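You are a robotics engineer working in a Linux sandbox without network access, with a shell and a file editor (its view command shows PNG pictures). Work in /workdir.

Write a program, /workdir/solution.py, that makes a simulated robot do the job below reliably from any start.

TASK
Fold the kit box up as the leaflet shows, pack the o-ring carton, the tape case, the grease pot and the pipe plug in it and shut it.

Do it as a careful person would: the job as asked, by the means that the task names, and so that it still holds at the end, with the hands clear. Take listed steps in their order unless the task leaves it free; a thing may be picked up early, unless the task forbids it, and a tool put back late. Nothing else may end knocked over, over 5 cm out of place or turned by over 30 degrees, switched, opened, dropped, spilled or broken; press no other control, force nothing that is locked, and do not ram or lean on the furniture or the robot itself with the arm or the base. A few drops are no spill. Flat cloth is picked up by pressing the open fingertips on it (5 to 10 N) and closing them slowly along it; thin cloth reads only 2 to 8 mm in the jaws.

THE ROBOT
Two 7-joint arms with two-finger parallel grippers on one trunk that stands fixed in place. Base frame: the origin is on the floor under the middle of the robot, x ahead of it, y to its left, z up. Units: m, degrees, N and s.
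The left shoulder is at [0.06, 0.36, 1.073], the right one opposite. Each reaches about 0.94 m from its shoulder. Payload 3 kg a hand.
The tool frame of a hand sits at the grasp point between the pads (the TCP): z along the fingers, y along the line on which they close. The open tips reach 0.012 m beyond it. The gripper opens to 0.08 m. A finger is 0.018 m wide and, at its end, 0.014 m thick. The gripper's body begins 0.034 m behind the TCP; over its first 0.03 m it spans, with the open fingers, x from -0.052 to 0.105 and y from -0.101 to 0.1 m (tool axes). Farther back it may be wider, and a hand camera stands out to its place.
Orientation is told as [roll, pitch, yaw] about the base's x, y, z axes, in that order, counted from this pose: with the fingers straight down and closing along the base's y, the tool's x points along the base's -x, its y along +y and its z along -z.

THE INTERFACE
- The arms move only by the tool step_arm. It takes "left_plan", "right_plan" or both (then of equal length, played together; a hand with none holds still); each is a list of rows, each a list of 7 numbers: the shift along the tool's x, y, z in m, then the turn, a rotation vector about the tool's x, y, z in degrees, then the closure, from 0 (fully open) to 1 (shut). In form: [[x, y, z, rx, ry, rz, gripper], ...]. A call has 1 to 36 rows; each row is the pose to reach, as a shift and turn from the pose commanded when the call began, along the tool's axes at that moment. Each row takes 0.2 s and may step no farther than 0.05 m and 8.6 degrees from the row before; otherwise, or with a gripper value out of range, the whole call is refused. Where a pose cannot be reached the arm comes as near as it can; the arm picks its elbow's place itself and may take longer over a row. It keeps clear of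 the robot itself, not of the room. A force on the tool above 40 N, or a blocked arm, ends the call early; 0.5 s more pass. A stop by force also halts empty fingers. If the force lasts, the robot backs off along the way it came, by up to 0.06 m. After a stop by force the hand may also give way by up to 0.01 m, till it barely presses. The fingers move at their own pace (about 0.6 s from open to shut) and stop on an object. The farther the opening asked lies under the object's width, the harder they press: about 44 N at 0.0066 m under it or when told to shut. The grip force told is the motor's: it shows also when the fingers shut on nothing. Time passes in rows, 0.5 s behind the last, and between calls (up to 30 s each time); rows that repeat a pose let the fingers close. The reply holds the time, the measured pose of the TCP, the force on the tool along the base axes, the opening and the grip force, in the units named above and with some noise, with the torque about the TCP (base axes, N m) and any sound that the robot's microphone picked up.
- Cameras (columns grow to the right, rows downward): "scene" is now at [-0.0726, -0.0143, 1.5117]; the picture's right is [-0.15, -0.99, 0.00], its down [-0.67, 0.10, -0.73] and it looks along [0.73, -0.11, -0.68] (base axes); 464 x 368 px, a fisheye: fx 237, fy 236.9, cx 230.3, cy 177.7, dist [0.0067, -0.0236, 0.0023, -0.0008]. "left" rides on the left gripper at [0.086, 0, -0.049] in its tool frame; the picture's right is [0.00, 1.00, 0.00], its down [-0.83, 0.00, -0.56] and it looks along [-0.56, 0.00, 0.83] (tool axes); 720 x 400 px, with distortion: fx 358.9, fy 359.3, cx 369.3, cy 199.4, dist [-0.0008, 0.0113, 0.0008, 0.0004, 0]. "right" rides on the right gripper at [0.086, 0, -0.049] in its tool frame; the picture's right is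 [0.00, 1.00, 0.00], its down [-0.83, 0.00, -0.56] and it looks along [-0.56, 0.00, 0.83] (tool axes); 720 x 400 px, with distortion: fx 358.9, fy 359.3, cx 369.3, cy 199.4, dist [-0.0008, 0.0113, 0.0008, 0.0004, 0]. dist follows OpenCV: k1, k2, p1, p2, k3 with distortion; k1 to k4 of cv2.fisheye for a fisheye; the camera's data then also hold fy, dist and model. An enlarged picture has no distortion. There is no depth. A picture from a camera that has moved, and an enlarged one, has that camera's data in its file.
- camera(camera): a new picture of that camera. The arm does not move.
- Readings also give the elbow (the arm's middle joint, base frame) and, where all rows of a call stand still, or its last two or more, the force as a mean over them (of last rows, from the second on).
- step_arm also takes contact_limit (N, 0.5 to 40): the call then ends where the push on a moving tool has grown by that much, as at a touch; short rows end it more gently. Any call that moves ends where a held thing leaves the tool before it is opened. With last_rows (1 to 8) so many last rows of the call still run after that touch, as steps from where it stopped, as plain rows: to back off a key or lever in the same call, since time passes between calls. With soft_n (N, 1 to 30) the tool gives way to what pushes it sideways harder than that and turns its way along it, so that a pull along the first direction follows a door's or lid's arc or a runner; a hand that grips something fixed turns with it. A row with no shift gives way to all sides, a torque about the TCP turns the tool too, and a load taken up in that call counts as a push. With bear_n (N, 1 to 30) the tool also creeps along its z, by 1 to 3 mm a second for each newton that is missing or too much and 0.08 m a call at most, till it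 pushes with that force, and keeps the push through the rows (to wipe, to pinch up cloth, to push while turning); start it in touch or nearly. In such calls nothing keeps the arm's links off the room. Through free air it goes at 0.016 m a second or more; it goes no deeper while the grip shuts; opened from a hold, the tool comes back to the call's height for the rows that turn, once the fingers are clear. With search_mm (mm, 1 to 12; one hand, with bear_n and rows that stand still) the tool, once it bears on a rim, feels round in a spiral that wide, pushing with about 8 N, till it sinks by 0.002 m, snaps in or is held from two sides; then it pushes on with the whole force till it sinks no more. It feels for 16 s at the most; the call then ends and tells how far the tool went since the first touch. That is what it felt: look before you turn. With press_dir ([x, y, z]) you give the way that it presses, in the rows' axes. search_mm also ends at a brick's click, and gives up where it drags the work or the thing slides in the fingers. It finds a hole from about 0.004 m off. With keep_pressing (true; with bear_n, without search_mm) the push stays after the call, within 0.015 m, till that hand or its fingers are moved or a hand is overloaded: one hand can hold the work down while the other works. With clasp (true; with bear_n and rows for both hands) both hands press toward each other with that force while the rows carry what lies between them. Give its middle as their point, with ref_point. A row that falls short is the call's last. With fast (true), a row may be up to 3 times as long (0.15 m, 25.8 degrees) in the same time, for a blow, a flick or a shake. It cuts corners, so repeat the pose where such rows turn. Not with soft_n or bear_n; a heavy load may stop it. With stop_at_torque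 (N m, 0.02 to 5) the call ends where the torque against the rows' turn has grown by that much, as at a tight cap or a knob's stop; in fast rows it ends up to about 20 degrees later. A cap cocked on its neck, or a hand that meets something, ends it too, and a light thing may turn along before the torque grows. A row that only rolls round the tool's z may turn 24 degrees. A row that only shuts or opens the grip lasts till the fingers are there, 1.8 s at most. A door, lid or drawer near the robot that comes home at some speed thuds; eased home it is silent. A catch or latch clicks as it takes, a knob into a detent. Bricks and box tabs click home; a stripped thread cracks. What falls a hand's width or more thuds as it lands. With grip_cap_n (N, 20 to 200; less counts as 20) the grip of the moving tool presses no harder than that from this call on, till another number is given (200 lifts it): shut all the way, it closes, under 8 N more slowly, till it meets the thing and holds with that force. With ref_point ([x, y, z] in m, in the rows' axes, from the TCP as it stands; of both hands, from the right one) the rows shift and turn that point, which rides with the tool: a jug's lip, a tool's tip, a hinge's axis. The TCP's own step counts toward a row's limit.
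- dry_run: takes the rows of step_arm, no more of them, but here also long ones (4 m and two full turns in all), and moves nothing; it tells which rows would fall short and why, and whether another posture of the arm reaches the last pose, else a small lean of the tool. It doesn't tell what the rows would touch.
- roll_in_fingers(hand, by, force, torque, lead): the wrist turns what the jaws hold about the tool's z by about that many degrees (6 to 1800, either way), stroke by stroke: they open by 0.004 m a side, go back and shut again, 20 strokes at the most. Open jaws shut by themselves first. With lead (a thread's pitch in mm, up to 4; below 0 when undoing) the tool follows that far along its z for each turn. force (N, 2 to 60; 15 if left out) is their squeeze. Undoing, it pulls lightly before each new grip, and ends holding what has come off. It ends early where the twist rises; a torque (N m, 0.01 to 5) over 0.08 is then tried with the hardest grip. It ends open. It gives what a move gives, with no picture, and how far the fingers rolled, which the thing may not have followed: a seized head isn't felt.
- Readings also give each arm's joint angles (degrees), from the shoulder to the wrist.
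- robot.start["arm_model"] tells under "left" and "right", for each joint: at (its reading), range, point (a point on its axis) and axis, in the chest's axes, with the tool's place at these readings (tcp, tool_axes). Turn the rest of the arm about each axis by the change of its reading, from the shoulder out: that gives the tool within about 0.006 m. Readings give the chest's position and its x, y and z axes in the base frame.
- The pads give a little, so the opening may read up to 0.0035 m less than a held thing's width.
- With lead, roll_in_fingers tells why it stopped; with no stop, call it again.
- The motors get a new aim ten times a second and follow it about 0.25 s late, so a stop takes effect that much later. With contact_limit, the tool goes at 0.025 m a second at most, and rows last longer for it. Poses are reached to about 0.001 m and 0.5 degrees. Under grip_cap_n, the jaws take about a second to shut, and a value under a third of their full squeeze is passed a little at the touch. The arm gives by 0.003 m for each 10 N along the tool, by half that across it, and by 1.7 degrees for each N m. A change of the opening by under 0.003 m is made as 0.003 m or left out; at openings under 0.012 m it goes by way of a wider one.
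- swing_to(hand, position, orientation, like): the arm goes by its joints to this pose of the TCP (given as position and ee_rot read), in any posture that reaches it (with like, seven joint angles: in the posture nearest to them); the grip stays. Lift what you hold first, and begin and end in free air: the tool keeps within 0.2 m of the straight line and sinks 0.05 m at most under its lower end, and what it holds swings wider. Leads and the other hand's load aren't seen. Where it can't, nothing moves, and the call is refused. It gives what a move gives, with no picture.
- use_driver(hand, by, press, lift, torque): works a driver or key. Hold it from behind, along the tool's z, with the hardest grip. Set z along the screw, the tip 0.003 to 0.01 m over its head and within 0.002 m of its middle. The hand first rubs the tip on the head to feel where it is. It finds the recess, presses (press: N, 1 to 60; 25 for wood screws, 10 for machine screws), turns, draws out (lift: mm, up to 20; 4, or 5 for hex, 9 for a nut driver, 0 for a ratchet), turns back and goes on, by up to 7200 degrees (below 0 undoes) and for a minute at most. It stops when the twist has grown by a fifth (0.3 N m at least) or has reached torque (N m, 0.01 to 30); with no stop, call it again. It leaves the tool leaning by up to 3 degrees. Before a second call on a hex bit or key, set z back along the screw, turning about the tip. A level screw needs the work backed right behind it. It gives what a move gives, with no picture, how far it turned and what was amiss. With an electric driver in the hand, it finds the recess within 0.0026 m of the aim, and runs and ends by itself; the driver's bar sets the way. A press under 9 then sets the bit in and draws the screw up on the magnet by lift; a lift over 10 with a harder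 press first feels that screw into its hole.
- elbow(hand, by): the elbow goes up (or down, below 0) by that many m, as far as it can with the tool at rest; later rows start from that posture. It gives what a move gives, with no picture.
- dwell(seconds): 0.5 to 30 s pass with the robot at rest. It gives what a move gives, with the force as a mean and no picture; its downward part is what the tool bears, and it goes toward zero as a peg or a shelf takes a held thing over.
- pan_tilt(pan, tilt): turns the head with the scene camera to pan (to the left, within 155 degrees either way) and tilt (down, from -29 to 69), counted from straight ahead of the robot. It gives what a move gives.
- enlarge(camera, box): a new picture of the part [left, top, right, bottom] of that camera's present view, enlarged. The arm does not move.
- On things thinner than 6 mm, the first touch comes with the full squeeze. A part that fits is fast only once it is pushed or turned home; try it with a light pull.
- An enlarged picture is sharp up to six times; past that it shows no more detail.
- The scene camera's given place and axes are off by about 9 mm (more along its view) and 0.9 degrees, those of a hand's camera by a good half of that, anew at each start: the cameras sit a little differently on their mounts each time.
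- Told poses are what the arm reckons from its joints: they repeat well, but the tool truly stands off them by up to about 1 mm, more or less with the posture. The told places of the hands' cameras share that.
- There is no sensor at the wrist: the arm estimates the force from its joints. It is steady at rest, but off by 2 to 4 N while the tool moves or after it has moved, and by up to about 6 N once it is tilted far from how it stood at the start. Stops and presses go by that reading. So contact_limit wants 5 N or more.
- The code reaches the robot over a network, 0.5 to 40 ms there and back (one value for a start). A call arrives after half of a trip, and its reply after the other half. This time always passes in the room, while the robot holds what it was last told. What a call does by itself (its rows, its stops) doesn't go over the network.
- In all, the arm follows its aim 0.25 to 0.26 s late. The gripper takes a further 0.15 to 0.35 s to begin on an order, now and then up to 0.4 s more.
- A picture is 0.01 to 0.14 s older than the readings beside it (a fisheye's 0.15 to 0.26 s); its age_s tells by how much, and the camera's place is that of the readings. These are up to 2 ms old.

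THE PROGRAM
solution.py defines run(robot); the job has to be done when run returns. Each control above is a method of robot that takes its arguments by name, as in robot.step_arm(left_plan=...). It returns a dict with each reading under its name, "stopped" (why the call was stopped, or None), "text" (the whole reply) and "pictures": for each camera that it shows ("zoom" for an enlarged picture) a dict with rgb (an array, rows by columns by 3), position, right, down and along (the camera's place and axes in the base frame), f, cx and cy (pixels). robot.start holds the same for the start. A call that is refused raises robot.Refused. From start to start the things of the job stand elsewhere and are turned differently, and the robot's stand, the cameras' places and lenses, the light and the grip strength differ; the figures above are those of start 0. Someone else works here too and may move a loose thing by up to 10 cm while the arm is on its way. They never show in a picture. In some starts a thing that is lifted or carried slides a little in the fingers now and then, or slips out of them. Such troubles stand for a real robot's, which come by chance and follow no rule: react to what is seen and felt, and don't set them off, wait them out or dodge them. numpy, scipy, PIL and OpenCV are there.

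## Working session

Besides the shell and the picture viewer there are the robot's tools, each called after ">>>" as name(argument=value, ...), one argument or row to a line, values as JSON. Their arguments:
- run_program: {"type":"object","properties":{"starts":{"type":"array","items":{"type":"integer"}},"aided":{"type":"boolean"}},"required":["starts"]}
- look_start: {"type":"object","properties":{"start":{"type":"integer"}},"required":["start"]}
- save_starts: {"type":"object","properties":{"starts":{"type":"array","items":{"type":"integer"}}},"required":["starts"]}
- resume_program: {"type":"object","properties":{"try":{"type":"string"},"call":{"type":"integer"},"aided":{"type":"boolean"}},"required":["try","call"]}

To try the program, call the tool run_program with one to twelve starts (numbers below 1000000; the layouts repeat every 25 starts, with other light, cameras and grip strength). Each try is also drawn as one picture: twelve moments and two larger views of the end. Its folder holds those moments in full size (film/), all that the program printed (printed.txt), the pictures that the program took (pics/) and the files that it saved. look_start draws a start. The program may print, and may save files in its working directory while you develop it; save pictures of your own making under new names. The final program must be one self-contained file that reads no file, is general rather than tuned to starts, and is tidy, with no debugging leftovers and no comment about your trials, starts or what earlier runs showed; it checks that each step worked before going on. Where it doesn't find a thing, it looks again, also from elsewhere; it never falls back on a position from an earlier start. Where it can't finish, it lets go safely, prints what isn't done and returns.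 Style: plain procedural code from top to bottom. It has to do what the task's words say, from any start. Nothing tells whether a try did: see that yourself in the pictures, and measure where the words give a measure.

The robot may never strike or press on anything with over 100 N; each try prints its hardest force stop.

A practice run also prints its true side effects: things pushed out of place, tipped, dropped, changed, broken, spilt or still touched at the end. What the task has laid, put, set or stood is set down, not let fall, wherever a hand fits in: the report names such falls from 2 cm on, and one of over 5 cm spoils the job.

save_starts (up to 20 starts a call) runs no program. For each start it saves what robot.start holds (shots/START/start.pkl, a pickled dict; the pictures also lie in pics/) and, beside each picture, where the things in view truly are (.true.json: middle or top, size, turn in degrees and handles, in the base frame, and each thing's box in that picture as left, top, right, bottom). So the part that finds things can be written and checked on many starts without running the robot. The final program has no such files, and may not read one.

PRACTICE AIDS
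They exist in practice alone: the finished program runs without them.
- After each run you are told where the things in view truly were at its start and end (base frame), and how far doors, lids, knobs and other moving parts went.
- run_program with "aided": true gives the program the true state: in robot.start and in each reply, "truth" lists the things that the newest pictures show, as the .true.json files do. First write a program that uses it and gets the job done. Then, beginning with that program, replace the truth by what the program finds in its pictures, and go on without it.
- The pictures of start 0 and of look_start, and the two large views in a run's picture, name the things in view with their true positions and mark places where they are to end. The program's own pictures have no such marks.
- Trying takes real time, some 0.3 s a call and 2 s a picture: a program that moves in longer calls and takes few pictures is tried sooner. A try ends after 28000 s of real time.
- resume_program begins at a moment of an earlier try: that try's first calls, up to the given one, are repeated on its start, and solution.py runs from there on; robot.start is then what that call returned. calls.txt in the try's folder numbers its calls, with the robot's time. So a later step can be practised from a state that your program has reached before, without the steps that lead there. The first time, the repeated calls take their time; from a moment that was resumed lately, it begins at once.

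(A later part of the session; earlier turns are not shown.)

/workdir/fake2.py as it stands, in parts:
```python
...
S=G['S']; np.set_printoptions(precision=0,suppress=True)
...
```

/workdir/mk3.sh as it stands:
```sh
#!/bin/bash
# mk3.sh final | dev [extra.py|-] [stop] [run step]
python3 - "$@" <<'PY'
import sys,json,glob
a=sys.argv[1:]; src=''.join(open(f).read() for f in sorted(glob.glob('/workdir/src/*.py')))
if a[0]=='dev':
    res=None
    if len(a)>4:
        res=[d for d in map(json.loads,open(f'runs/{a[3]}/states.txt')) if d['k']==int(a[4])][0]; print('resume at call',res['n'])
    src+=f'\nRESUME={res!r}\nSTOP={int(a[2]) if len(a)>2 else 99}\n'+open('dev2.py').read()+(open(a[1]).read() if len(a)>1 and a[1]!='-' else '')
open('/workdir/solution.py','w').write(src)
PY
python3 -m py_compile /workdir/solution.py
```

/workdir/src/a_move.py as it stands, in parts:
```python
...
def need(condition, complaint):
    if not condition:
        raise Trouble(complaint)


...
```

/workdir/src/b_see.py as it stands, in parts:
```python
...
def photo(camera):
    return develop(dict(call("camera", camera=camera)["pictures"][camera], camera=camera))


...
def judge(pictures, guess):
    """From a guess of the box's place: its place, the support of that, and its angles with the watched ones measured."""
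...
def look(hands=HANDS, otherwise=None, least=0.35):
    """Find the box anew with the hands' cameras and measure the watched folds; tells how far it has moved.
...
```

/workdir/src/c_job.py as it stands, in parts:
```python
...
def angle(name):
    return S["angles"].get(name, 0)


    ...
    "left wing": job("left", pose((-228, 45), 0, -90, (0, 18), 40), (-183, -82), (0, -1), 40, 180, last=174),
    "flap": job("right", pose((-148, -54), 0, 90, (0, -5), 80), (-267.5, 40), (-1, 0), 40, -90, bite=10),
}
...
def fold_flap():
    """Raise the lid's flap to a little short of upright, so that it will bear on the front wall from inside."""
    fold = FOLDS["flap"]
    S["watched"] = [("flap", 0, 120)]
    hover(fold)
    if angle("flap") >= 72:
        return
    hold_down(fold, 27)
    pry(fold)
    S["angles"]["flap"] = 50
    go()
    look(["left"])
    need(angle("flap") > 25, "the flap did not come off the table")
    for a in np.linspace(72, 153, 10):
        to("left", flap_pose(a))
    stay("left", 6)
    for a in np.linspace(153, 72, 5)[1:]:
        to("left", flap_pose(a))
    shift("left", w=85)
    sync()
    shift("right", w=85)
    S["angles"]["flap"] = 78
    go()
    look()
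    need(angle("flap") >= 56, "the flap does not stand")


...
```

```bash
cd /workdir; f(){ sed -E 's/ q\[[^]]*\]//g' runs/071_start$1/log.txt | grep -B$3 -A$4 -E "$2" | cut -c1-175; echo ------; }; f 413 TROUBLE 12 12; f 414 TROUBLE 7 16; f 418 TROUBLE 9 14; f 419 STOP 5 8
```

```text
#129 t=316 R[-26.6 -28.2 11.7] F[1 0 6] g51.0 |  box[1.2 -0.1 -0.1]
#130 t=319 R[-27.3 -28.6 90] F[-0 0 -1] g60.1 |  box[1.2 -0.1 -0.1]
#131 t=320 R[20.4 -0.5 151] F[-0 1 -1] g80.1 |  box[1.2 -0.1 -0.1]
   thing@132 tape case 0.91 [-27.7 -27.9] 0 r0 err [-2.1 2.4] z13 tilt0
== 13 @132 pack the grease pot
   grip [782 -299 11.0 177 -0.0 0.0 58] (36, 36) lean 0 stretch 641 hind 0
#133 t=322 R[234 0.6 86] F[1 -0 -0] g58.0 |  box[1.2 -0.1 -0.1]
   thing@134 grease pot 0.97 [233 -1.0] 0 r0 err [-0.9 0.8] z15 tilt0
   grip [780 -299 11.0 177 -0.0 0.0 58] (36, 36) lean 0 stretch 640 hind 0
#135 t=325 R[234 -1.1 35] F[-1 1 -0] g58.0 |  box[1.2 -0.1 -0.1]
#136 t=326 R[233 -1.2 10.8] F[1 1 1] g58.0 |  box[1.2 -0.1 -0.1]
#137 t=331 R[233 -1.1 10.8] F[1 1 1] g0.0 |  box[1.2 -0.1 -0.1]
TROUBLE 137 the grease pot is not in the fingers
#138 t=334 L[-222 -112 99] F[0 -1 -1] g79.8 R[233 -1.0 100] F[1 2 -0] g14.0 |  box[1.2 -0.1 -0.1]
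#139 t=335 L[-222 -112 210] F[-1 -0 -2] g79.8 R[234 -1.1 210] F[-0 -1 1] g14.0 |  box[1.2 -0.1 -0.1]
#140 t=336 R[190 -1.6 211] F[0 1 -0] g14.0 |  box[1.2 -0.1 -0.1]
#141 t=337 L[-200 -112 210] F[-0 -0 -1] g79.8 |  box[1.2 -0.1 -0.1]
#142 t=339 L[-200 0.2 210] F[-1 -1 -2] g79.8 R[70 -0.2 210] F[2 2 -0] g79.6 |  box[1.2 -0.1 -0.1]
   look@146 moved [-0.7 -0.1 -0.0] sup 0.88 err [-1.3 1.4 0.1] home 12
#147 t=342 R[207 -14.6 190] F[1 0 1] g79.6 |  box[1.9 -0.1 -0.1]
   thing@148 grease pot 0.96 [285 44] 0 r0 err [-0.1 -0.5] z15 tilt0
   thing@148 pipe plug 0.96 [328 -19.5] 0 r0 err [-0.2 -1.3] z15 tilt0
   grip [848 -304 11.2 176 -2.0 0.1 58] (36, 36) lean 2 stretch 699 hind 0
#149 t=344 R[283 43 84] F[1 1 -1] g57.7 |  box[1.9 -0.1 -0.1]
   thing@150 grease pot 0.99 [284 45] 0 r0 err [0.0 0.5] z15 tilt0
------
#89 t=230 L[-274 40 85] F[-0 0 1] g79.9 R[-147 -55 85] F[-0 -2 0] g79.9 |  box[0.5 0.2 -0.5]
   look@91 moved [-0.1 1.1 -0.0] sup 0.52 flap=2(1.2) err [0.2 1.1 0.5] home 11
#92 t=234 R[-147 -54 3.9] F[1 -8 20] g79.9 |  box[0.6 -0.9 -0.5]
#93 t=241 L[-245 39 29.8] F[0 1 1] g79.9 R[-145 -52 4.1] F[6 -4 23] g79.6 | flap=6 box[4.9 -2.4 -1.5]
#94 t=242 L[-246 39 29.7] F[-0 1 1] g79.9 R[-145 -51 4.1] F[6 -4 23] g79.6 |  box[4.9 -2.4 -1.5]
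   look@95 moved [3.4 -3.7 -1.1] sup 0.59 flap=8(0.4) err [-2.0 0.1 0.4] home 8
   look@95 moved [-6.2 -3.7 -1.1] sup 0.29 flap=74(0.1) err [-8.8 6.8 0.4] home 10
TROUBLE 95 the flap did not come off the table
#96 t=246 L[-250 39 100] F[1 2 0] g79.9 R[-150 -54 99] F[0 -0 1] g79.9 |  box[0.1 1.3 0.6]
#97 t=247 L[-249 38 209] F[-1 1 -0] g79.9 R[-150 -53 210] F[1 -1 2] g79.9 |  box[0.1 1.3 0.6]
#98 t=250 R[190 -53 210] F[-1 -1 2] g79.9 |  box[0.1 1.3 0.6]
#99 t=251 L[-200 38 210] F[-1 -0 2] g79.9 |  box[0.1 1.3 0.6]
#100 t=254 L[-200 -0.5 210] F[-0 0 1] g79.9 R[70 -0.5 210] F[1 -2 2] g79.9 |  box[0.1 1.3 0.6]
   look@104 moved [-0.0 1.3 0.1] sup 0.76 flap=0(0.7) err [-0.1 0.1 -0.5] home 9
#105 t=259 L[-273 39 85] F[-0 -0 0] g79.9 R[-148 -54 85] F[1 -1 2] g79.9 |  box[0.1 0.0 0.5]
   look@107 moved [-1.1 0.6 0.3] sup 0.60 flap=4(1.1) err [-0.5 1.2 -0.2] home 8
#108 t=262 R[-147 -53 3.9] F[-0 -8 18] g79.9 |  box[1.2 -0.5 0.2]
#109 t=270 L[-248 39 29.8] F[-7 1 4] g79.9 R[-145 -52 3.8] F[5 -5 24] g79.9 | flap=50 box[5.4 -1.9 -1.8]
#110 t=271 L[-248 39 29.8] F[-6 1 4] g79.9 R[-145 -52 3.8] F[5 -5 24] g79.9 |  box[5.4 -1.9 -1.8]
   look@111 moved [4.3 -4.4 -1.6] sup 0.57 flap=48(0.3) err [-2.5 -0.9 0.3] home 12
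   look@111 moved [4.3 -4.3 -1.6] sup 0.57 flap=48(0.3) err [-2.5 -0.9 0.3] home 12
#112 t=277 L[-241 40 85] F[0 0 0] g79.9 R[-151 -54 85] F[1 -1 2] g79.9 | flap=78 box[-0.3 1.0 -0.3]
   look@114 moved [-1.0 2.4 0.2] sup 0.62 flap=78(1.0) err [0.6 1.5 0.4] home 13
== 10 @114 fold up the back wall
------
#86 t=229 L[-273 40 85] F[1 -1 1] g80.0 R[-148 -54 85] F[2 -1 -1] g80.0 |  box[2.1 -0.5 0.2]
   look@88 moved [0.6 0.3 0.2] sup 0.74 flap=0(1.3) err [-0.5 1.7 -0.0] home 10
#89 t=232 R[-149 -53 3.3] F[-2 -8 19] g80.0 |  box[2.2 -0.1 0.0]
#90 t=240 L[-245 39 29.5] F[0 -2 -1] g80.0 R[-145 -52 3.2] F[4 -7 23] g80.0 | flap=9 box[5.8 -0.9 -1.0]
#91 t=240 L[-245 39 29.6] F[-0 -2 -1] g80.0 R[-145 -52 3.2] F[4 -7 22] g80.0 |  box[5.8 -0.9 -1.0]
   look@92 moved [5.9 0.0 -0.8] sup 0.41 flap=16(0.2) err [0.7 0.6 0.2] home 9
   look@92 moved [-133 -3.6 -2.4] sup 0.44 flap=0(0.0) err [-101 94 -1.4] home 135
#93 t=246 L[-241 40 84] F[1 -1 -0] g80.0 R[-154 -56 86] F[1 -3 -0] g80.0 |  box[-1.5 -0.9 -0.2]
   look@95 moved [-3.7 -0.4 0.1] sup 0.69 flap=12(1.1) err [-1.1 2.0 0.3] home 8
TROUBLE 95 the flap does not stand
#96 t=249 L[-237 41 100] F[1 -1 -0] g80.0 R[-150 -56 99] F[2 -1 1] g80.0 |  box[2.2 -0.6 -0.3]
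#97 t=250 L[-238 40 210] F[2 -2 1] g80.0 R[-150 -56 210] F[2 -1 -0] g80.0 |  box[2.2 -0.6 -0.3]
#98 t=252 R[189 -55 211] F[0 -3 1] g80.0 |  box[2.2 -0.6 -0.3]
#99 t=253 L[-201 41 210] F[0 -1 0] g80.0 |  box[2.2 -0.6 -0.3]
#100 t=256 L[-200 -0.1 210] F[1 -2 1] g80.0 R[70 -0.2 211] F[1 0 0] g80.0 |  box[2.2 -0.6 -0.3]
   look@104 moved [1.0 -0.8 0.0] sup 0.77 flap=4(0.7) err [-1.0 0.7 0.3] home 8
#105 t=261 L[-274 40 85] F[1 0 -0] g80.0 R[-149 -54 85] F[1 -1 -1] g80.0 |  box[1.2 0.2 -0.3]
   look@107 moved [-0.8 1.3 0.0] sup 0.75 flap=8(1.2) err [-0.6 2.2 0.4] home 9
#108 t=265 R[-148 -53 3.2] F[2 -5 17] g80.0 |  box[2.0 -1.1 -0.4]
#109 t=272 L[-247 39 29.0] F[-1 -1 -2] g80.0 R[-146 -53 3.3] F[4 -8 26] g80.0 | flap=54 box[5.5 -1.9 -0.4]
#110 t=273 L[-246 39 29.3] F[-1 -1 -2] g80.0 R[-146 -53 3.3] F[4 -8 26] g80.0 |  box[5.5 -1.9 -0.4]
   look@111 moved [3.4 -0.7 -0.6] sup 0.56 flap=52(0.3) err [-0.7 2.3 -0.3] home 10
#112 t=279 L[-241 40 85] F[1 0 0] g80.0 R[-151 -55 85] F[1 -1 0] g80.0 | flap=77 box[1.4 -1.8 -0.7]
   look@114 moved [0.0 -0.9 -0.1] sup 0.60 flap=74(1.0) err [-0.3 1.7 0.6] home 10
------
#59 t=149 R[70 -44 9.0] F[-1 2 2] g36.3 | FW=90 IW=58 LFE=91 LS=90 WT=98 box[1.9 -0.3 0.4]
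#60 t=154 L[-150 70 100] F[1 0 3] g80.1 R[72 -45 10.1] F[0 -0 0] g19.1 | FW=89 IW=86 LFE=90 WT=80 box[4.7 1.1 -0.6]
#61 t=158 R[72 -45 10.5] F[0 0 0] g9.0 | IW=108 WT=72 box[-1.0 1.1 -0.6]
#62 t=161 R[72 -43 6.3] F[0 0 0] g9.2 | IW=99 WT=82 box[-1.0 1.1 -0.6]
   ! heard: click, click
   STOP stopped in row 11 (right hand): the force on the tool passed its limit at 40 N (the readings are from after the stop); the commanded pose is now the measured on
#63 t=164 R[73 -42 5.5] F[-2 -6 24] g14.3 | IW=89 WT=90 box[-0.2 3.3 0.4]
#64 t=172 R[72 -43 85] F[1 1 0] g36.5 |  box[-0.9 3.1 -0.4]
   look@65 moved [-0.3 3.6 0.5] sup 0.76 FW=90(0.2) err [0.8 -0.0 0.8] home 5
== 7 @65 fold up the lid's right wing
#66 t=174 L[-230 88 85] F[0 1 2] g80.1 R[-175 -50 85] F[1 0 -1] g50.6 |  box[-0.6 -0.6 -0.8]
   look@68 moved [-1.2 -0.2 -0.4] sup 0.75 RW=0(1.2) err [-0.2 0.7 0.5] home 4
   look@68 moved [-1.2 -0.2 -0.4] sup 0.75 RW=0(1.2) err [-0.2 0.7 0.5] home 4
#69 t=178 R[-175 -49 4.9] F[1 -7 18] g50.4 |  box[0.7 -0.4 -0.5]
------
```

```bash
cd /workdir; grep -h TROUBLE runs/05[6-9]*/log.txt runs/06[3,8]*/log.txt runs/071*/log.txt | sed -E 's/TROUBLE [0-9]+//' | sort | uniq -c | sort -rn; for d in runs/057* runs/063* runs/068* runs/071*; do awk '/== 9 /{f=1} /== 10 /{f=0} f' $d/log.txt | grep -E "^#.*L\[-24[0-9] [0-9.]+ (2[89]|30)" | head -1 | sed -E 's/ q\[[^]]*\]//g' | cut -c1-150; done
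```

```text
     15  injected
     11  a move ended early
     10  the box is not seen where it was
      4  the tape case was not found
      4  the tape case slipped out of the fingers
      4  the grease pot slipped out of the fingers
      4  the box is out of place
      3  the pipe plug was not found
      3  the pipe plug slipped out of the fingers
      3  the pipe plug keeps moving
      3  the grease pot was not found
      3  the grease pot is not in the fingers
      2  the o-ring carton slipped out of the fingers
      2  the left side does not stand
      2  the flap did not come off the table
      2  the fingers do not get round the tape case
      1  the way of the grease pot is blocked
      1  the right wing does not stand
      1  the pipe plug is not in the box
      1  the grease pot is not in the box
      1  the flap does not stand
      1  the fingers do not get round the pipe plug
      1  the fingers do not get round the o-ring carton
      1  the box has moved
#81 t=231 L[-248 39 30] F[-7 1 6] g80.1 R[-144 -52 3.7] F[6 -3 23] g79.8 | flap=52 box[4.6 -3.6 -1.6]
#81 t=232 L[-248 40 29.8] F[-8 0 4] g80.1 R[-144 -52 3.6] F[6 -4 23] g79.8 | flap=52 box[4.1 -0.5 -0.6]
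#78 t=228 L[-249 40 30] F[-11 1 6] g80.0 R[-145 -52 3.4] F[5 -6 23] g79.4 | flap=48 box[5.2 -1.3 -0.4]
#95 t=272 L[-247 40 30] F[-8 -0 2] g80.0 R[-145 -52 3.6] F[4 -5 24] g79.7 | flap=52 box[4.7 -1.9 -0.8]
#81 t=233 L[-249 40 30] F[-11 1 6] g80.0 R[-145 -52 3.9] F[4 -4 25] g79.6 | flap=47 box[5.1 -3.3 -1.3]
#107 t=278 L[-249 40 30] F[-12 2 7] g80.0 R[-145 -52 3.6] F[4 -5 24] g80.0 | flap=49 box[4.5 -2.1 -0.9]
#83 t=237 L[-248 40 29.9] F[-8 2 4] g79.9 R[-144 -52 3.6] F[6 -3 22] g79.4 | flap=52 box[4.6 0.4 -0.5]
#86 t=240 L[-249 40 30] F[-8 1 5] g80.0 R[-144 -52 3.5] F[6 -5 23] g79.4 | flap=51 box[4.4 -2.3 -1.2]
#93 t=241 L[-245 39 29.8] F[0 1 1] g79.9 R[-145 -52 4.1] F[6 -4 23] g79.6 | flap=6 box[4.9 -2.4 -1.5]
#90 t=238 L[-247 40 30] F[-7 3 4] g79.9 R[-144 -53 4.0] F[6 -4 24] g79.5 |  box[5.3 -1.4 -1.1]
#93 t=240 L[-247 40 29.7] F[-8 1 3] g80.1 R[-145 -52 3.1] F[4 -6 23] g79.4 | flap=52 box[4.7 -1.4 -0.8]
#90 t=240 L[-245 39 29.5] F[0 -2 -1] g80.0 R[-145 -52 3.2] F[4 -7 23] g80.0 | flap=9 box[5.8 -0.9 -1.0]
```

```bash
cd /workdir; python3 - <<'E'
p='src/c_job.py'; s=open(p).read()
def rep(a,b):
    global s
    assert s.count(a)==1,(a,s.count(a)); s=s.replace(a,b)
rep('(-1, 0), 40, -90, bite=10)','(-1, 0), 40, -90, bite=11)')
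rep('''    look(["left"])
    need(angle("flap") > 25''','''    S["frame"], _, S["angles"] = judge([photo("left")], S["frame"])
    need(angle("flap") > 25''')
open(p,'w').write(s)
E
./mk3.sh dev; python3 fake2.py | tail -5
```

```text
pack grease pot 279
pack pipe plug 297
shut 314
The box is folded, packed and shut.
sim time 337.9
```

>>> run_program(
  starts=[424,425,426,427,428,429,430,431,432,433,434,435],
  aided=true,
)

```text
start 424: the program ran to its end; ended at 421 s after 183 calls; force stops 0; side effects: none; picture: runs/072_start424/film.png
truly, at the start (base frame, m): kit box middle [0.61, 0.013, 0.761], turned 54.0 degrees; o-ring carton middle [0.857, -0.186, 0.775], turned -47.0 degrees; kit box inside top [0.609, 0.013, 0.763], turned 54.0 degrees; tape case middle [0.918, -0.256, 0.774], turned -47.0 degrees; grease pot middle [0.795, -0.242, 0.775], turned -47.0 degrees; pipe plug middle [0.858, -0.311, 0.775], turned -32.0 degrees; kit box left lid wing middle [0.39, 0.048, 0.761], turned to 0.0 degrees (shut 90.0, open 0.0); kit box lid middle [0.451, 0.127, 0.761], turned to -0.0 degrees (shut 90.0, open 0.0); kit box left back ear middle [0.464, -0.019, 0.761], turned to -0.0 degrees (shut 90.0, open 0.0); kit box back wall middle [0.528, 0.071, 0.761], turned to 0.0 degrees (shut 90.0, open 0.0); kit box left front ear middle [0.629, -0.137, 0.761], turned to 0.0 degrees (shut 90.0, open 0.0); kit box lid flap middle [0.377, 0.18, 0.761], turned to 0.0 degrees (shut 90.0, open 0.0); kit box right lid wing middle [0.507, 0.21, 0.761], turned to 0.0 degrees (shut 90.0, open 0.0); kit box left side middle [0.545, -0.077, 0.761], turned to -0.0 degrees (shut 90.0, open 0.0); kit box right back ear middle [0.593, 0.161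, 0.761], turned to -0.0 degrees (shut 90.0, open 0.0); green goods tray middle [0.857, -0.247, 0.766], turned -47.0 degrees
truly, at the end (base frame, m): kit box middle [0.616, -0.067, 0.761], turned 46.0 degrees; kit box wall top middle [0.669, -0.119, 0.81], turned to 89.1 degrees (shut 90.0, open 0.0); kit box lid flap middle [0.663, -0.113, 0.797], turned to 89.0 degrees (shut 90.0, open 0.0); kit box front wall middle [0.672, -0.121, 0.786], turned to 89.4 degrees (shut 90.0, open 0.0); kit box lid middle [0.611, -0.062, 0.813], turned to 90.1 degrees (shut 90.0, open 0.0); kit box back wall middle [0.561, -0.013, 0.786], turned to 87.2 degrees (shut 90.0, open 0.0); kit box left lid wing middle [0.558, -0.123, 0.795], turned to 95.6 degrees (shut 90.0, open 0.0); kit box right lid wing middle [0.67, -0.007, 0.795], turned to 94.2 degrees (shut 90.0, open 0.0); kit box left side middle [0.556, -0.13, 0.786], turned to 89.9 degrees (shut 90.0, open 0.0); kit box right side middle [0.677, -0.005, 0.786], turned to 89.5 degrees (shut 90.0, open 0.0); green goods tray middle [0.857, -0.247, 0.766], turned -47.0 degrees; blue parts tray middle [0.948, -0.077, 0.77], turned -43.0 degrees; outlet tailpiece middle [0.753, 0.154, 0.791], turned -159.0 degrees; outlet union nut middle [0.746, 0.172, 0.791], turned 21.0 degrees; clear check valve middle [0.724, 0.229, 0.791], turned 21.0 degrees; inlet union nut middle [0.702, 0.286, 0.791], turned -159.0 degrees
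truly, parts that move: kit box left lid wing turns from 90 (shut) to 0 (open) degrees: 0 at the start, 0 to 163.8 on the way, 95.6 at the end; kit box lid turns from 90 (shut) to 0 (open) degrees: -0 at the start, -0 to 92.1 on the way, 90.1 at the end; kit box left back ear turns from 90 (shut) to 0 (open) degrees: -0 at the start, -32.1 to 90.1 on the way, 89.4 at the end; kit box back wall turns from 90 (shut) to 0 (open) degrees: 0 at the start, -0.4 to 90.5 on the way, 87.2 at the end; kit box left front ear turns from 90 (shut) to 0 (open) degrees: 0 at the start, -32.2 to 90 on the way, 89.6 at the end; kit box lid flap turns from 90 (shut) to 0 (open) degrees: 0 at the start, 0 to 97.1 on the way, 89 at the end; kit box right lid wing turns from 90 (shut) to 0 (open) degrees: 0 at the start, 0 to 164.8 on the way, 94.2 at the end; kit box left side turns from 90 (shut) to 0 (open) degrees: -0 at the start, -0 to 148.9 on the way, 89.9 at the end
The box is folded, packed and shut.

start 425: the program ran to its end; ended at 389 s after 167 calls; force stops 0; side effects: none; picture: runs/072_start425/film.png
truly, at the start (base frame, m): kit box middle [0.645, -0.037, 0.761], turned 68.0 degrees; o-ring carton middle [0.872, -0.244, 0.775], turned -32.0 degrees; kit box inside top [0.644, -0.036, 0.763], turned 68.0 degrees; tape case middle [0.95, -0.295, 0.774], turned -32.0 degrees; grease pot middle [0.828, -0.316, 0.775], turned -32.0 degrees; pipe plug middle [0.907, -0.365, 0.775], turned -17.0 degrees; kit box right back ear middle [0.594, 0.103, 0.761], turned to -0.0 degrees (shut 90.0, open 0.0); kit box right lid wing middle [0.498, 0.13, 0.761], turned to 0.0 degrees (shut 90.0, open 0.0); kit box right side middle [0.687, 0.066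, 0.761], turned to -0.0 degrees (shut 90.0, open 0.0); kit box back wall middle [0.552, 0.001, 0.761], turned to 0.0 degrees (shut 90.0, open 0.0); outlet tailpiece middle [0.753, 0.154, 0.791], turned -159.0 degrees; outlet union nut middle [0.746, 0.172, 0.791], turned 21.0 degrees; clear check valve middle [0.724, 0.229, 0.791], turned 21.0 degrees; kit box lid middle [0.463, 0.036, 0.761], turned to -0.0 degrees (shut 90.0, open 0.0); inlet union nut middle [0.702, 0.286, 0.791], turned -159.0 degrees; inlet tailpiece middle [0.695, 0.303, 0.791], turned 21.0 degrees
truly, at the end (base frame, m): kit box middle [0.622, -0.067, 0.761], turned 46.0 degrees; kit box wall top middle [0.675, -0.118, 0.81], turned to 88.1 degrees (shut 90.0, open 0.0); kit box front wall middle [0.677, -0.12, 0.786], turned to 89.4 degrees (shut 90.0, open 0.0); kit box lid flap middle [0.669, -0.112, 0.79], turned to 87.1 degrees (shut 90.0, open 0.0); kit box lid middle [0.617, -0.062, 0.81], turned to 92.5 degrees (shut 90.0, open 0.0); kit box back wall middle [0.566, -0.012, 0.786], turned to 87.4 degrees (shut 90.0, open 0.0); kit box left lid wing middle [0.563, -0.121, 0.791], turned to 95.1 degrees (shut 90.0, open 0.0); kit box left side middle [0.562, -0.129, 0.786], turned to 89.7 degrees (shut 90.0, open 0.0); kit box right lid wing middle [0.676, -0.006, 0.791], turned to 94.1 degrees (shut 90.0, open 0.0); kit box right side middle [0.683, -0.004, 0.786], turned to 89.5 degrees (shut 90.0, open 0.0); green goods tray middle [0.888, -0.304, 0.766], turned -32.0 degrees; blue parts tray middle [0.948, -0.077, 0.77], turned -43.0 degrees; outlet tailpiece middle [0.753, 0.154, 0.791], turned -159.0 degrees; outlet union nut middle [0.746, 0.172, 0.791], turned 21.0 degrees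; clear check valve middle [0.724, 0.229, 0.791], turned 21.0 degrees; inlet union nut middle [0.702, 0.286, 0.791], turned -159.0 degrees
truly, parts that move: kit box right back ear turns from 90 (shut) to 0 (open) degrees: -0 at the start, -29.1 to 89.4 on the way, 89.4 at the end; kit box right lid wing turns from 90 (shut) to 0 (open) degrees: 0 at the start, 0 to 164.3 on the way, 94.1 at the end; kit box right side turns from 90 (shut) to 0 (open) degrees: -0 at the start, -0 to 144.2 on the way, 89.5 at the end; kit box back wall turns from 90 (shut) to 0 (open) degrees: 0 at the start, -0.2 to 90.5 on the way, 87.4 at the end; kit box lid turns from 90 (shut) to 0 (open) degrees: -0 at the start, -0 to 92.5 on the way, 92.5 at the end; kit box front wall turns from 90 (shut) to 0 (open) degrees: 0 at the start, 0 to 90.5 on the way, 89.4 at the end; kit box wall top turns from 90 (shut) to 0 (open) degrees: 0 at the start, 0 to 97.9 on the way, 88.1 at the end; kit box inner wall turns from 90 (shut) to 0 (open) degrees: 0 at the start, 0 to 108.6 on the way, 91 at the end
The box is folded, packed and shut.

start 426: the program ran to its end; ended at 390 s after 167 calls; force stops 0; side effects: none; picture: runs/072_start426/film.png
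truly, at the start (base frame, m): kit box middle [0.565, -0.074, 0.761], turned 28.0 degrees; o-ring carton middle [0.835, -0.327, 0.775], turned -38.0 degrees; kit box inside top [0.564, -0.072, 0.763], turned 28.0 degrees; tape case middle [0.907, -0.386, 0.774], turned -38.0 degrees; grease pot middle [0.783, -0.393, 0.775], turned -38.0 degrees; pipe plug middle [0.856, -0.451, 0.775], turned -23.0 degrees; kit box lid middle [0.474, 0.1, 0.761], turned to -0.0 degrees (shut 90.0, open 0.0); kit box back wall middle [0.518, 0.016, 0.761], turned to 0.0 degrees (shut 90.0, open 0.0); kit box left lid wing middle [0.384, 0.056, 0.761], turned to 0.0 degrees (shut 90.0, open 0.0); kit box right lid wing middle [0.561, 0.149, 0.761], turned to 0.0 degrees (shut 90.0, open 0.0); kit box lid flap middle [0.432, 0.181, 0.761], turned to 0.0 degrees (shut 90.0, open 0.0); kit box left back ear middle [0.421, -0.036, 0.761], turned to -0.0 degrees (shut 90.0, open 0.0); kit box right back ear middle [0.616, 0.066, 0.761], turned to -0.0 degrees (shut 90.0, open 0.0); inlet union nut middle [0.667, 0.18, 0.791], turned -159.0 degrees; clear check valve middle [0.689, 0.123, 0.791], turned 21.0 degrees; inlet tailpiece middle [0.66, 0.197, 0.791], turned 21.0 degrees
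truly, at the end (base frame, m): kit box middle [0.582, -0.171, 0.761], turned 44.0 degrees; kit box wall top middle [0.633, -0.224, 0.81], turned to 89.2 degrees (shut 90.0, open 0.0); kit box front wall middle [0.635, -0.226, 0.786], turned to 89.4 degrees (shut 90.0, open 0.0); kit box lid flap middle [0.627, -0.218, 0.789], turned to 86.6 degrees (shut 90.0, open 0.0); kit box back wall middle [0.527, -0.116, 0.786], turned to 87.4 degrees (shut 90.0, open 0.0); kit box lid middle [0.577, -0.166, 0.809], turned to 93.0 degrees (shut 90.0, open 0.0); kit box left lid wing middle [0.521, -0.224, 0.791], turned to 95.9 degrees (shut 90.0, open 0.0); kit box right lid wing middle [0.636, -0.112, 0.791], turned to 95.1 degrees (shut 90.0, open 0.0); kit box left side middle [0.52, -0.232, 0.786], turned to 89.8 degrees (shut 90.0, open 0.0); kit box right side middle [0.644, -0.111, 0.786], turned to 89.6 degrees (shut 90.0, open 0.0); green goods tray middle [0.844, -0.388, 0.766], turned -38.0 degrees; blue parts tray middle [0.912, -0.183, 0.77], turned -43.0 degrees; outlet tailpiece middle [0.717, 0.048, 0.791], turned -159.0 degrees; outlet union nut middle [0.711, 0.066, 0.791], turned 21.0 degrees; clear check valve middle [0.689, 0.123, 0.791], turned 21.0 degrees; inlet union nut middle [0.667, 0.18, 0.791], turned -159.0 degrees
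truly, parts that move: kit box lid turns from 90 (shut) to 0 (open) degrees: -0 at the start, -0.1 to 93 on the way, 93 at the end; kit box back wall turns from 90 (shut) to 0 (open) degrees: 0 at the start, -0.3 to 90.5 on the way, 87.4 at the end; kit box left lid wing turns from 90 (shut) to 0 (open) degrees: 0 at the start, 0 to 165.2 on the way, 95.9 at the end; kit box right lid wing turns from 90 (shut) to 0 (open) degrees: 0 at the start, 0 to 164.9 on the way, 95.1 at the end; kit box lid flap turns from 90 (shut) to 0 (open) degrees: 0 at the start, 0 to 96.4 on the way, 86.6 at the end; kit box left back ear turns from 90 (shut) to 0 (open) degrees: -0 at the start, -33.2 to 90.1 on the way, 89.4 at the end; kit box right back ear turns from 90 (shut) to 0 (open) degrees: -0 at the start, -28.7 to 89.4 on the way, 89.4 at the end; kit box front wall turns from 90 (shut) to 0 (open) degrees: 0 at the start, 0 to 90.3 on the way, 89.4 at the end
The box is folded, packed and shut.

start 427: the program ran to its end; ended at 386 s after 167 calls; force stops 0; side effects: none; picture: runs/072_start427/film.png
truly, at the start (base frame, m): kit box middle [0.641, 0.007, 0.761], turned 54.0 degrees; o-ring carton middle [0.866, -0.232, 0.775], turned -43.0 degrees; kit box inside top [0.639, 0.008, 0.763], turned 54.0 degrees; tape case middle [0.933, -0.297, 0.774], turned -43.0 degrees; grease pot middle [0.809, -0.294, 0.775], turned -43.0 degrees; pipe plug middle [0.878, -0.357, 0.775], turned -28.0 degrees; kit box right lid wing middle [0.538, 0.205, 0.761], turned to 0.0 degrees (shut 90.0, open 0.0); kit box lid middle [0.482, 0.122, 0.761], turned to -0.0 degrees (shut 90.0, open 0.0); kit box right back ear middle [0.624, 0.155, 0.761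], turned to -0.0 degrees (shut 90.0, open 0.0); kit box back wall middle [0.559, 0.066, 0.761], turned to 0.0 degrees (shut 90.0, open 0.0); kit box lid flap middle [0.408, 0.175, 0.761], turned to 0.0 degrees (shut 90.0, open 0.0); clear check valve middle [0.724, 0.228, 0.791], turned 21.0 degrees; inlet union nut middle [0.702, 0.286, 0.791], turned -159.0 degrees; kit box left lid wing middle [0.421, 0.042, 0.761], turned to 0.0 degrees (shut 90.0, open 0.0); outlet union nut middle [0.746, 0.171, 0.791], turned 21.0 degrees; inlet tailpiece middle [0.696, 0.303, 0.791], turned 21.0 degrees
truly, at the end (base frame, m): kit box middle [0.621, -0.061, 0.761], turned 45.0 degrees; kit box wall top middle [0.674, -0.113, 0.81], turned to 89.0 degrees (shut 90.0, open 0.0); kit box front wall middle [0.676, -0.116, 0.786], turned to 89.4 degrees (shut 90.0, open 0.0); kit box lid flap middle [0.668, -0.107, 0.792], turned to 87.6 degrees (shut 90.0, open 0.0); kit box lid middle [0.616, -0.056, 0.81], turned to 91.9 degrees (shut 90.0, open 0.0); kit box back wall middle [0.566, -0.007, 0.786], turned to 87.3 degrees (shut 90.0, open 0.0); kit box left lid wing middle [0.562, -0.115, 0.792], turned to 96.8 degrees (shut 90.0, open 0.0); kit box right lid wing middle [0.675, -0.001, 0.792], turned to 93.8 degrees (shut 90.0, open 0.0); kit box left side middle [0.561, -0.123, 0.786], turned to 90.1 degrees (shut 90.0, open 0.0); kit box right side middle [0.682, 0.0, 0.786], turned to 89.6 degrees (shut 90.0, open 0.0); green goods tray middle [0.871, -0.294, 0.766], turned -43.0 degrees; blue parts tray middle [0.948, -0.078, 0.77], turned -43.0 degrees; outlet tailpiece middle [0.753, 0.154, 0.791], turned -159.0 degrees; outlet union nut middle [0.746, 0.171, 0.791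], turned 21.0 degrees; clear check valve middle [0.724, 0.228, 0.791], turned 21.0 degrees; inlet union nut middle [0.702, 0.286, 0.791], turned -159.0 degrees
truly, parts that move: kit box right lid wing turns from 90 (shut) to 0 (open) degrees: 0 at the start, 0 to 164.1 on the way, 93.8 at the end; kit box lid turns from 90 (shut) to 0 (open) degrees: -0 at the start, -0 to 92.1 on the way, 91.9 at the end; kit box right back ear turns from 90 (shut) to 0 (open) degrees: -0 at the start, -28 to 89.4 on the way, 89.4 at the end; kit box back wall turns from 90 (shut) to 0 (open) degrees: 0 at the start, -0.3 to 90.5 on the way, 87.3 at the end; kit box lid flap turns from 90 (shut) to 0 (open) degrees: 0 at the start, 0 to 96.1 on the way, 87.6 at the end; kit box left lid wing turns from 90 (shut) to 0 (open) degrees: 0 at the start, 0 to 166.9 on the way, 96.8 at the end; kit box front wall turns from 90 (shut) to 0 (open) degrees: 0 at the start, 0 to 90 on the way, 89.4 at the end; kit box wall top turns from 90 (shut) to 0 (open) degrees: 0 at the start, 0 to 97.6 on the way, 89 at the end
The box is folded, packed and shut.

start 428: the program ran to its end; ended at 422 s after 191 calls; force stops 0; side effects: none; picture: runs/072_start428/film.png
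truly, at the start (base frame, m): kit box middle [0.546, -0.146, 0.761], turned 71.0 degrees; o-ring carton middle [0.79, -0.375, 0.775], turned -46.0 degrees; kit box inside top [0.545, -0.146, 0.763], turned 71.0 degrees; tape case middle [0.853, -0.443, 0.774], turned -46.0 degrees; grease pot middle [0.73, -0.433, 0.775], turned -46.0 degrees; pipe plug middle [0.794, -0.5, 0.775], turned -31.0 degrees; kit box right back ear middle [0.487, -0.009, 0.761], turned to -0.0 degrees (shut 90.0, open 0.0); kit box back wall middle [0.451, -0.114, 0.761], turned to 0.0 degrees (shut 90.0, open 0.0); kit box right side middle [0.582, -0.041, 0.761], turned to -0.0 degrees (shut 90.0, open 0.0); kit box right lid wing middle [0.39, 0.013, 0.761], turned to 0.0 degrees (shut 90.0, open 0.0); kit box lid middle [0.361, -0.083, 0.761], turned to -0.0 degrees (shut 90.0, open 0.0); outlet union nut middle [0.675, 0.03, 0.791], turned 21.0 degrees; outlet tailpiece middle [0.682, 0.013, 0.791], turned -159.0 degrees; clear check valve middle [0.653, 0.087, 0.791], turned 21.0 degrees; kit box left back ear middle [0.416, -0.218, 0.761], turned to 0.0 degrees (shut 90.0, open 0.0); kit box right front ear middle [0.679, -0.075, 0.761], turned to -0.0 degrees (shut 90.0, open 0.0)
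truly, at the end (base frame, m): kit box middle [0.548, -0.213, 0.761], turned 45.0 degrees; kit box wall top middle [0.601, -0.265, 0.81], turned to 89.1 degrees (shut 90.0, open 0.0); kit box front wall middle [0.603, -0.267, 0.786], turned to 89.4 degrees (shut 90.0, open 0.0); kit box lid flap middle [0.595, -0.259, 0.79], turned to 86.9 degrees (shut 90.0, open 0.0); kit box lid middle [0.543, -0.208, 0.809], turned to 92.7 degrees (shut 90.0, open 0.0); kit box back wall middle [0.493, -0.158, 0.786], turned to 87.4 degrees (shut 90.0, open 0.0); kit box left lid wing middle [0.489, -0.267, 0.791], turned to 96.6 degrees (shut 90.0, open 0.0); kit box right lid wing middle [0.602, -0.153, 0.791], turned to 93.9 degrees (shut 90.0, open 0.0); kit box left side middle [0.487, -0.274, 0.786], turned to 90.1 degrees (shut 90.0, open 0.0); kit box right side middle [0.609, -0.151, 0.786], turned to 89.6 degrees (shut 90.0, open 0.0); green goods tray middle [0.791, -0.436, 0.766], turned -46.0 degrees; blue parts tray middle [0.877, -0.219, 0.77], turned -43.0 degrees; outlet tailpiece middle [0.682, 0.013, 0.791], turned -159.0 degrees; outlet union nut middle [0.675, 0.03, 0.791], turned 21.0 degrees; inlet union nut middle [0.631, 0.144, 0.791], turned -159.0 degrees; inlet tailpiece middle [0.625, 0.162, 0.791], turned 21.0 degrees
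truly, parts that move: kit box right back ear turns from 90 (shut) to 0 (open) degrees: -0 at the start, -29 to 89.4 on the way, 89.4 at the end; kit box back wall turns from 90 (shut) to 0 (open) degrees: 0 at the start, -0.3 to 90.5 on the way, 87.4 at the end; kit box right side turns from 90 (shut) to 0 (open) degrees: -0 at the start, -0 to 144.9 on the way, 89.6 at the end; kit box right lid wing turns from 90 (shut) to 0 (open) degrees: 0 at the start, 0 to 163.7 on the way, 93.9 at the end; kit box lid turns from 90 (shut) to 0 (open) degrees: -0 at the start, -0 to 92.7 on the way, 92.7 at the end; kit box left back ear turns from 90 (shut) to 0 (open) degrees: 0 at the start, -35.1 to 90.1 on the way, 89.4 at the end; kit box right front ear turns from 90 (shut) to 0 (open) degrees: -0 at the start, -31.8 to 89.9 on the way, 89.6 at the end; kit box front wall turns from 90 (shut) to 0 (open) degrees: 0 at the start, 0 to 90.4 on the way, 89.4 at the end
The box is folded, packed and shut.

start 429: the program ran to its end; ended at 466 s after 211 calls; force stops 2, the hardest at 40 N; side effects: none; picture: runs/072_start429/film.png
truly, at the start (base frame, m): kit box middle [0.643, -0.054, 0.761], turned 45.0 degrees; o-ring carton middle [0.888, -0.222, 0.775], turned -45.0 degrees; kit box inside top [0.641, -0.053, 0.763], turned 45.0 degrees; tape case middle [0.952, -0.289, 0.774], turned -45.0 degrees; grease pot middle [0.829, -0.282, 0.775], turned -45.0 degrees; pipe plug middle [0.895, -0.347, 0.775], turned -30.0 degrees; outlet union nut middle [0.746, 0.172, 0.791], turned 21.0 degrees; outlet tailpiece middle [0.753, 0.154, 0.791], turned -159.0 degrees; clear check valve middle [0.724, 0.229, 0.791], turned 21.0 degrees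; kit box right back ear middle [0.65, 0.095, 0.761], turned to -0.0 degrees (shut 90.0, open 0.0); inlet union nut middle [0.702, 0.286, 0.791], turned -159.0 degrees; kit box right lid wing middle [0.572, 0.157, 0.761], turned to 0.0 degrees (shut 90.0, open 0.0); inlet tailpiece middle [0.695, 0.303, 0.791], turned 21.0 degrees; kit box right side middle [0.721, 0.024, 0.761], turned to -0.0 degrees (shut 90.0, open 0.0); kit box back wall middle [0.571, 0.017, 0.761], turned to 0.0 degrees (shut 90.0, open 0.0); kit box lid middle [0.504, 0.084, 0.761], turned to -0.0 degrees (shut 90.0, open 0.0)
truly, at the end (base frame, m): kit box middle [0.63, -0.067, 0.761], turned 44.0 degrees; kit box wall top middle [0.681, -0.12, 0.81], turned to 89.2 degrees (shut 90.0, open 0.0); kit box front wall middle [0.683, -0.122, 0.786], turned to 89.4 degrees (shut 90.0, open 0.0); kit box lid flap middle [0.675, -0.114, 0.792], turned to 87.8 degrees (shut 90.0, open 0.0); kit box lid middle [0.625, -0.062, 0.811], turned to 91.7 degrees (shut 90.0, open 0.0); kit box back wall middle [0.576, -0.011, 0.786], turned to 87.3 degrees (shut 90.0, open 0.0); kit box right lid wing middle [0.686, -0.008, 0.793], turned to 93.8 degrees (shut 90.0, open 0.0); kit box left lid wing middle [0.569, -0.12, 0.793], turned to 92.8 degrees (shut 90.0, open 0.0); kit box right side middle [0.693, -0.007, 0.786], turned to 89.5 degrees (shut 90.0, open 0.0); kit box left side middle [0.568, -0.127, 0.786], turned to 89.9 degrees (shut 90.0, open 0.0); green goods tray middle [0.89, -0.284, 0.766], turned -45.0 degrees; blue parts tray middle [0.948, -0.077, 0.77], turned -43.0 degrees; outlet tailpiece middle [0.753, 0.154, 0.791], turned -159.0 degrees; outlet union nut middle [0.746, 0.172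, 0.791], turned 21.0 degrees; clear check valve middle [0.724, 0.229, 0.791], turned 21.0 degrees; inlet union nut middle [0.702, 0.286, 0.791], turned -159.0 degrees
truly, parts that move: kit box right back ear turns from 90 (shut) to 0 (open) degrees: -0 at the start, -28.8 to 89.4 on the way, 89.4 at the end; kit box right lid wing turns from 90 (shut) to 0 (open) degrees: 0 at the start, 0 to 164.8 on the way, 93.8 at the end; kit box right side turns from 90 (shut) to 0 (open) degrees: -0 at the start, -0 to 143.7 on the way, 89.5 at the end; kit box back wall turns from 90 (shut) to 0 (open) degrees: 0 at the start, -0.4 to 90.5 on the way, 87.3 at the end; kit box lid turns from 90 (shut) to 0 (open) degrees: -0 at the start, -0.1 to 92.1 on the way, 91.7 at the end; kit box front wall turns from 90 (shut) to 0 (open) degrees: 0 at the start, 0 to 90.5 on the way, 89.4 at the end; kit box wall top turns from 90 (shut) to 0 (open) degrees: 0 at the start, 0 to 97.7 on the way, 89.2 at the end; kit box inner wall turns from 90 (shut) to 0 (open) degrees: 0 at the start, 0 to 107.1 on the way, 90 at the end
The box is folded, packed and shut.

start 430: the program ran to its end; ended at 424 s after 197 calls; force stops 2, the hardest at 40 N; side effects: none; picture: runs/072_start430/film.png
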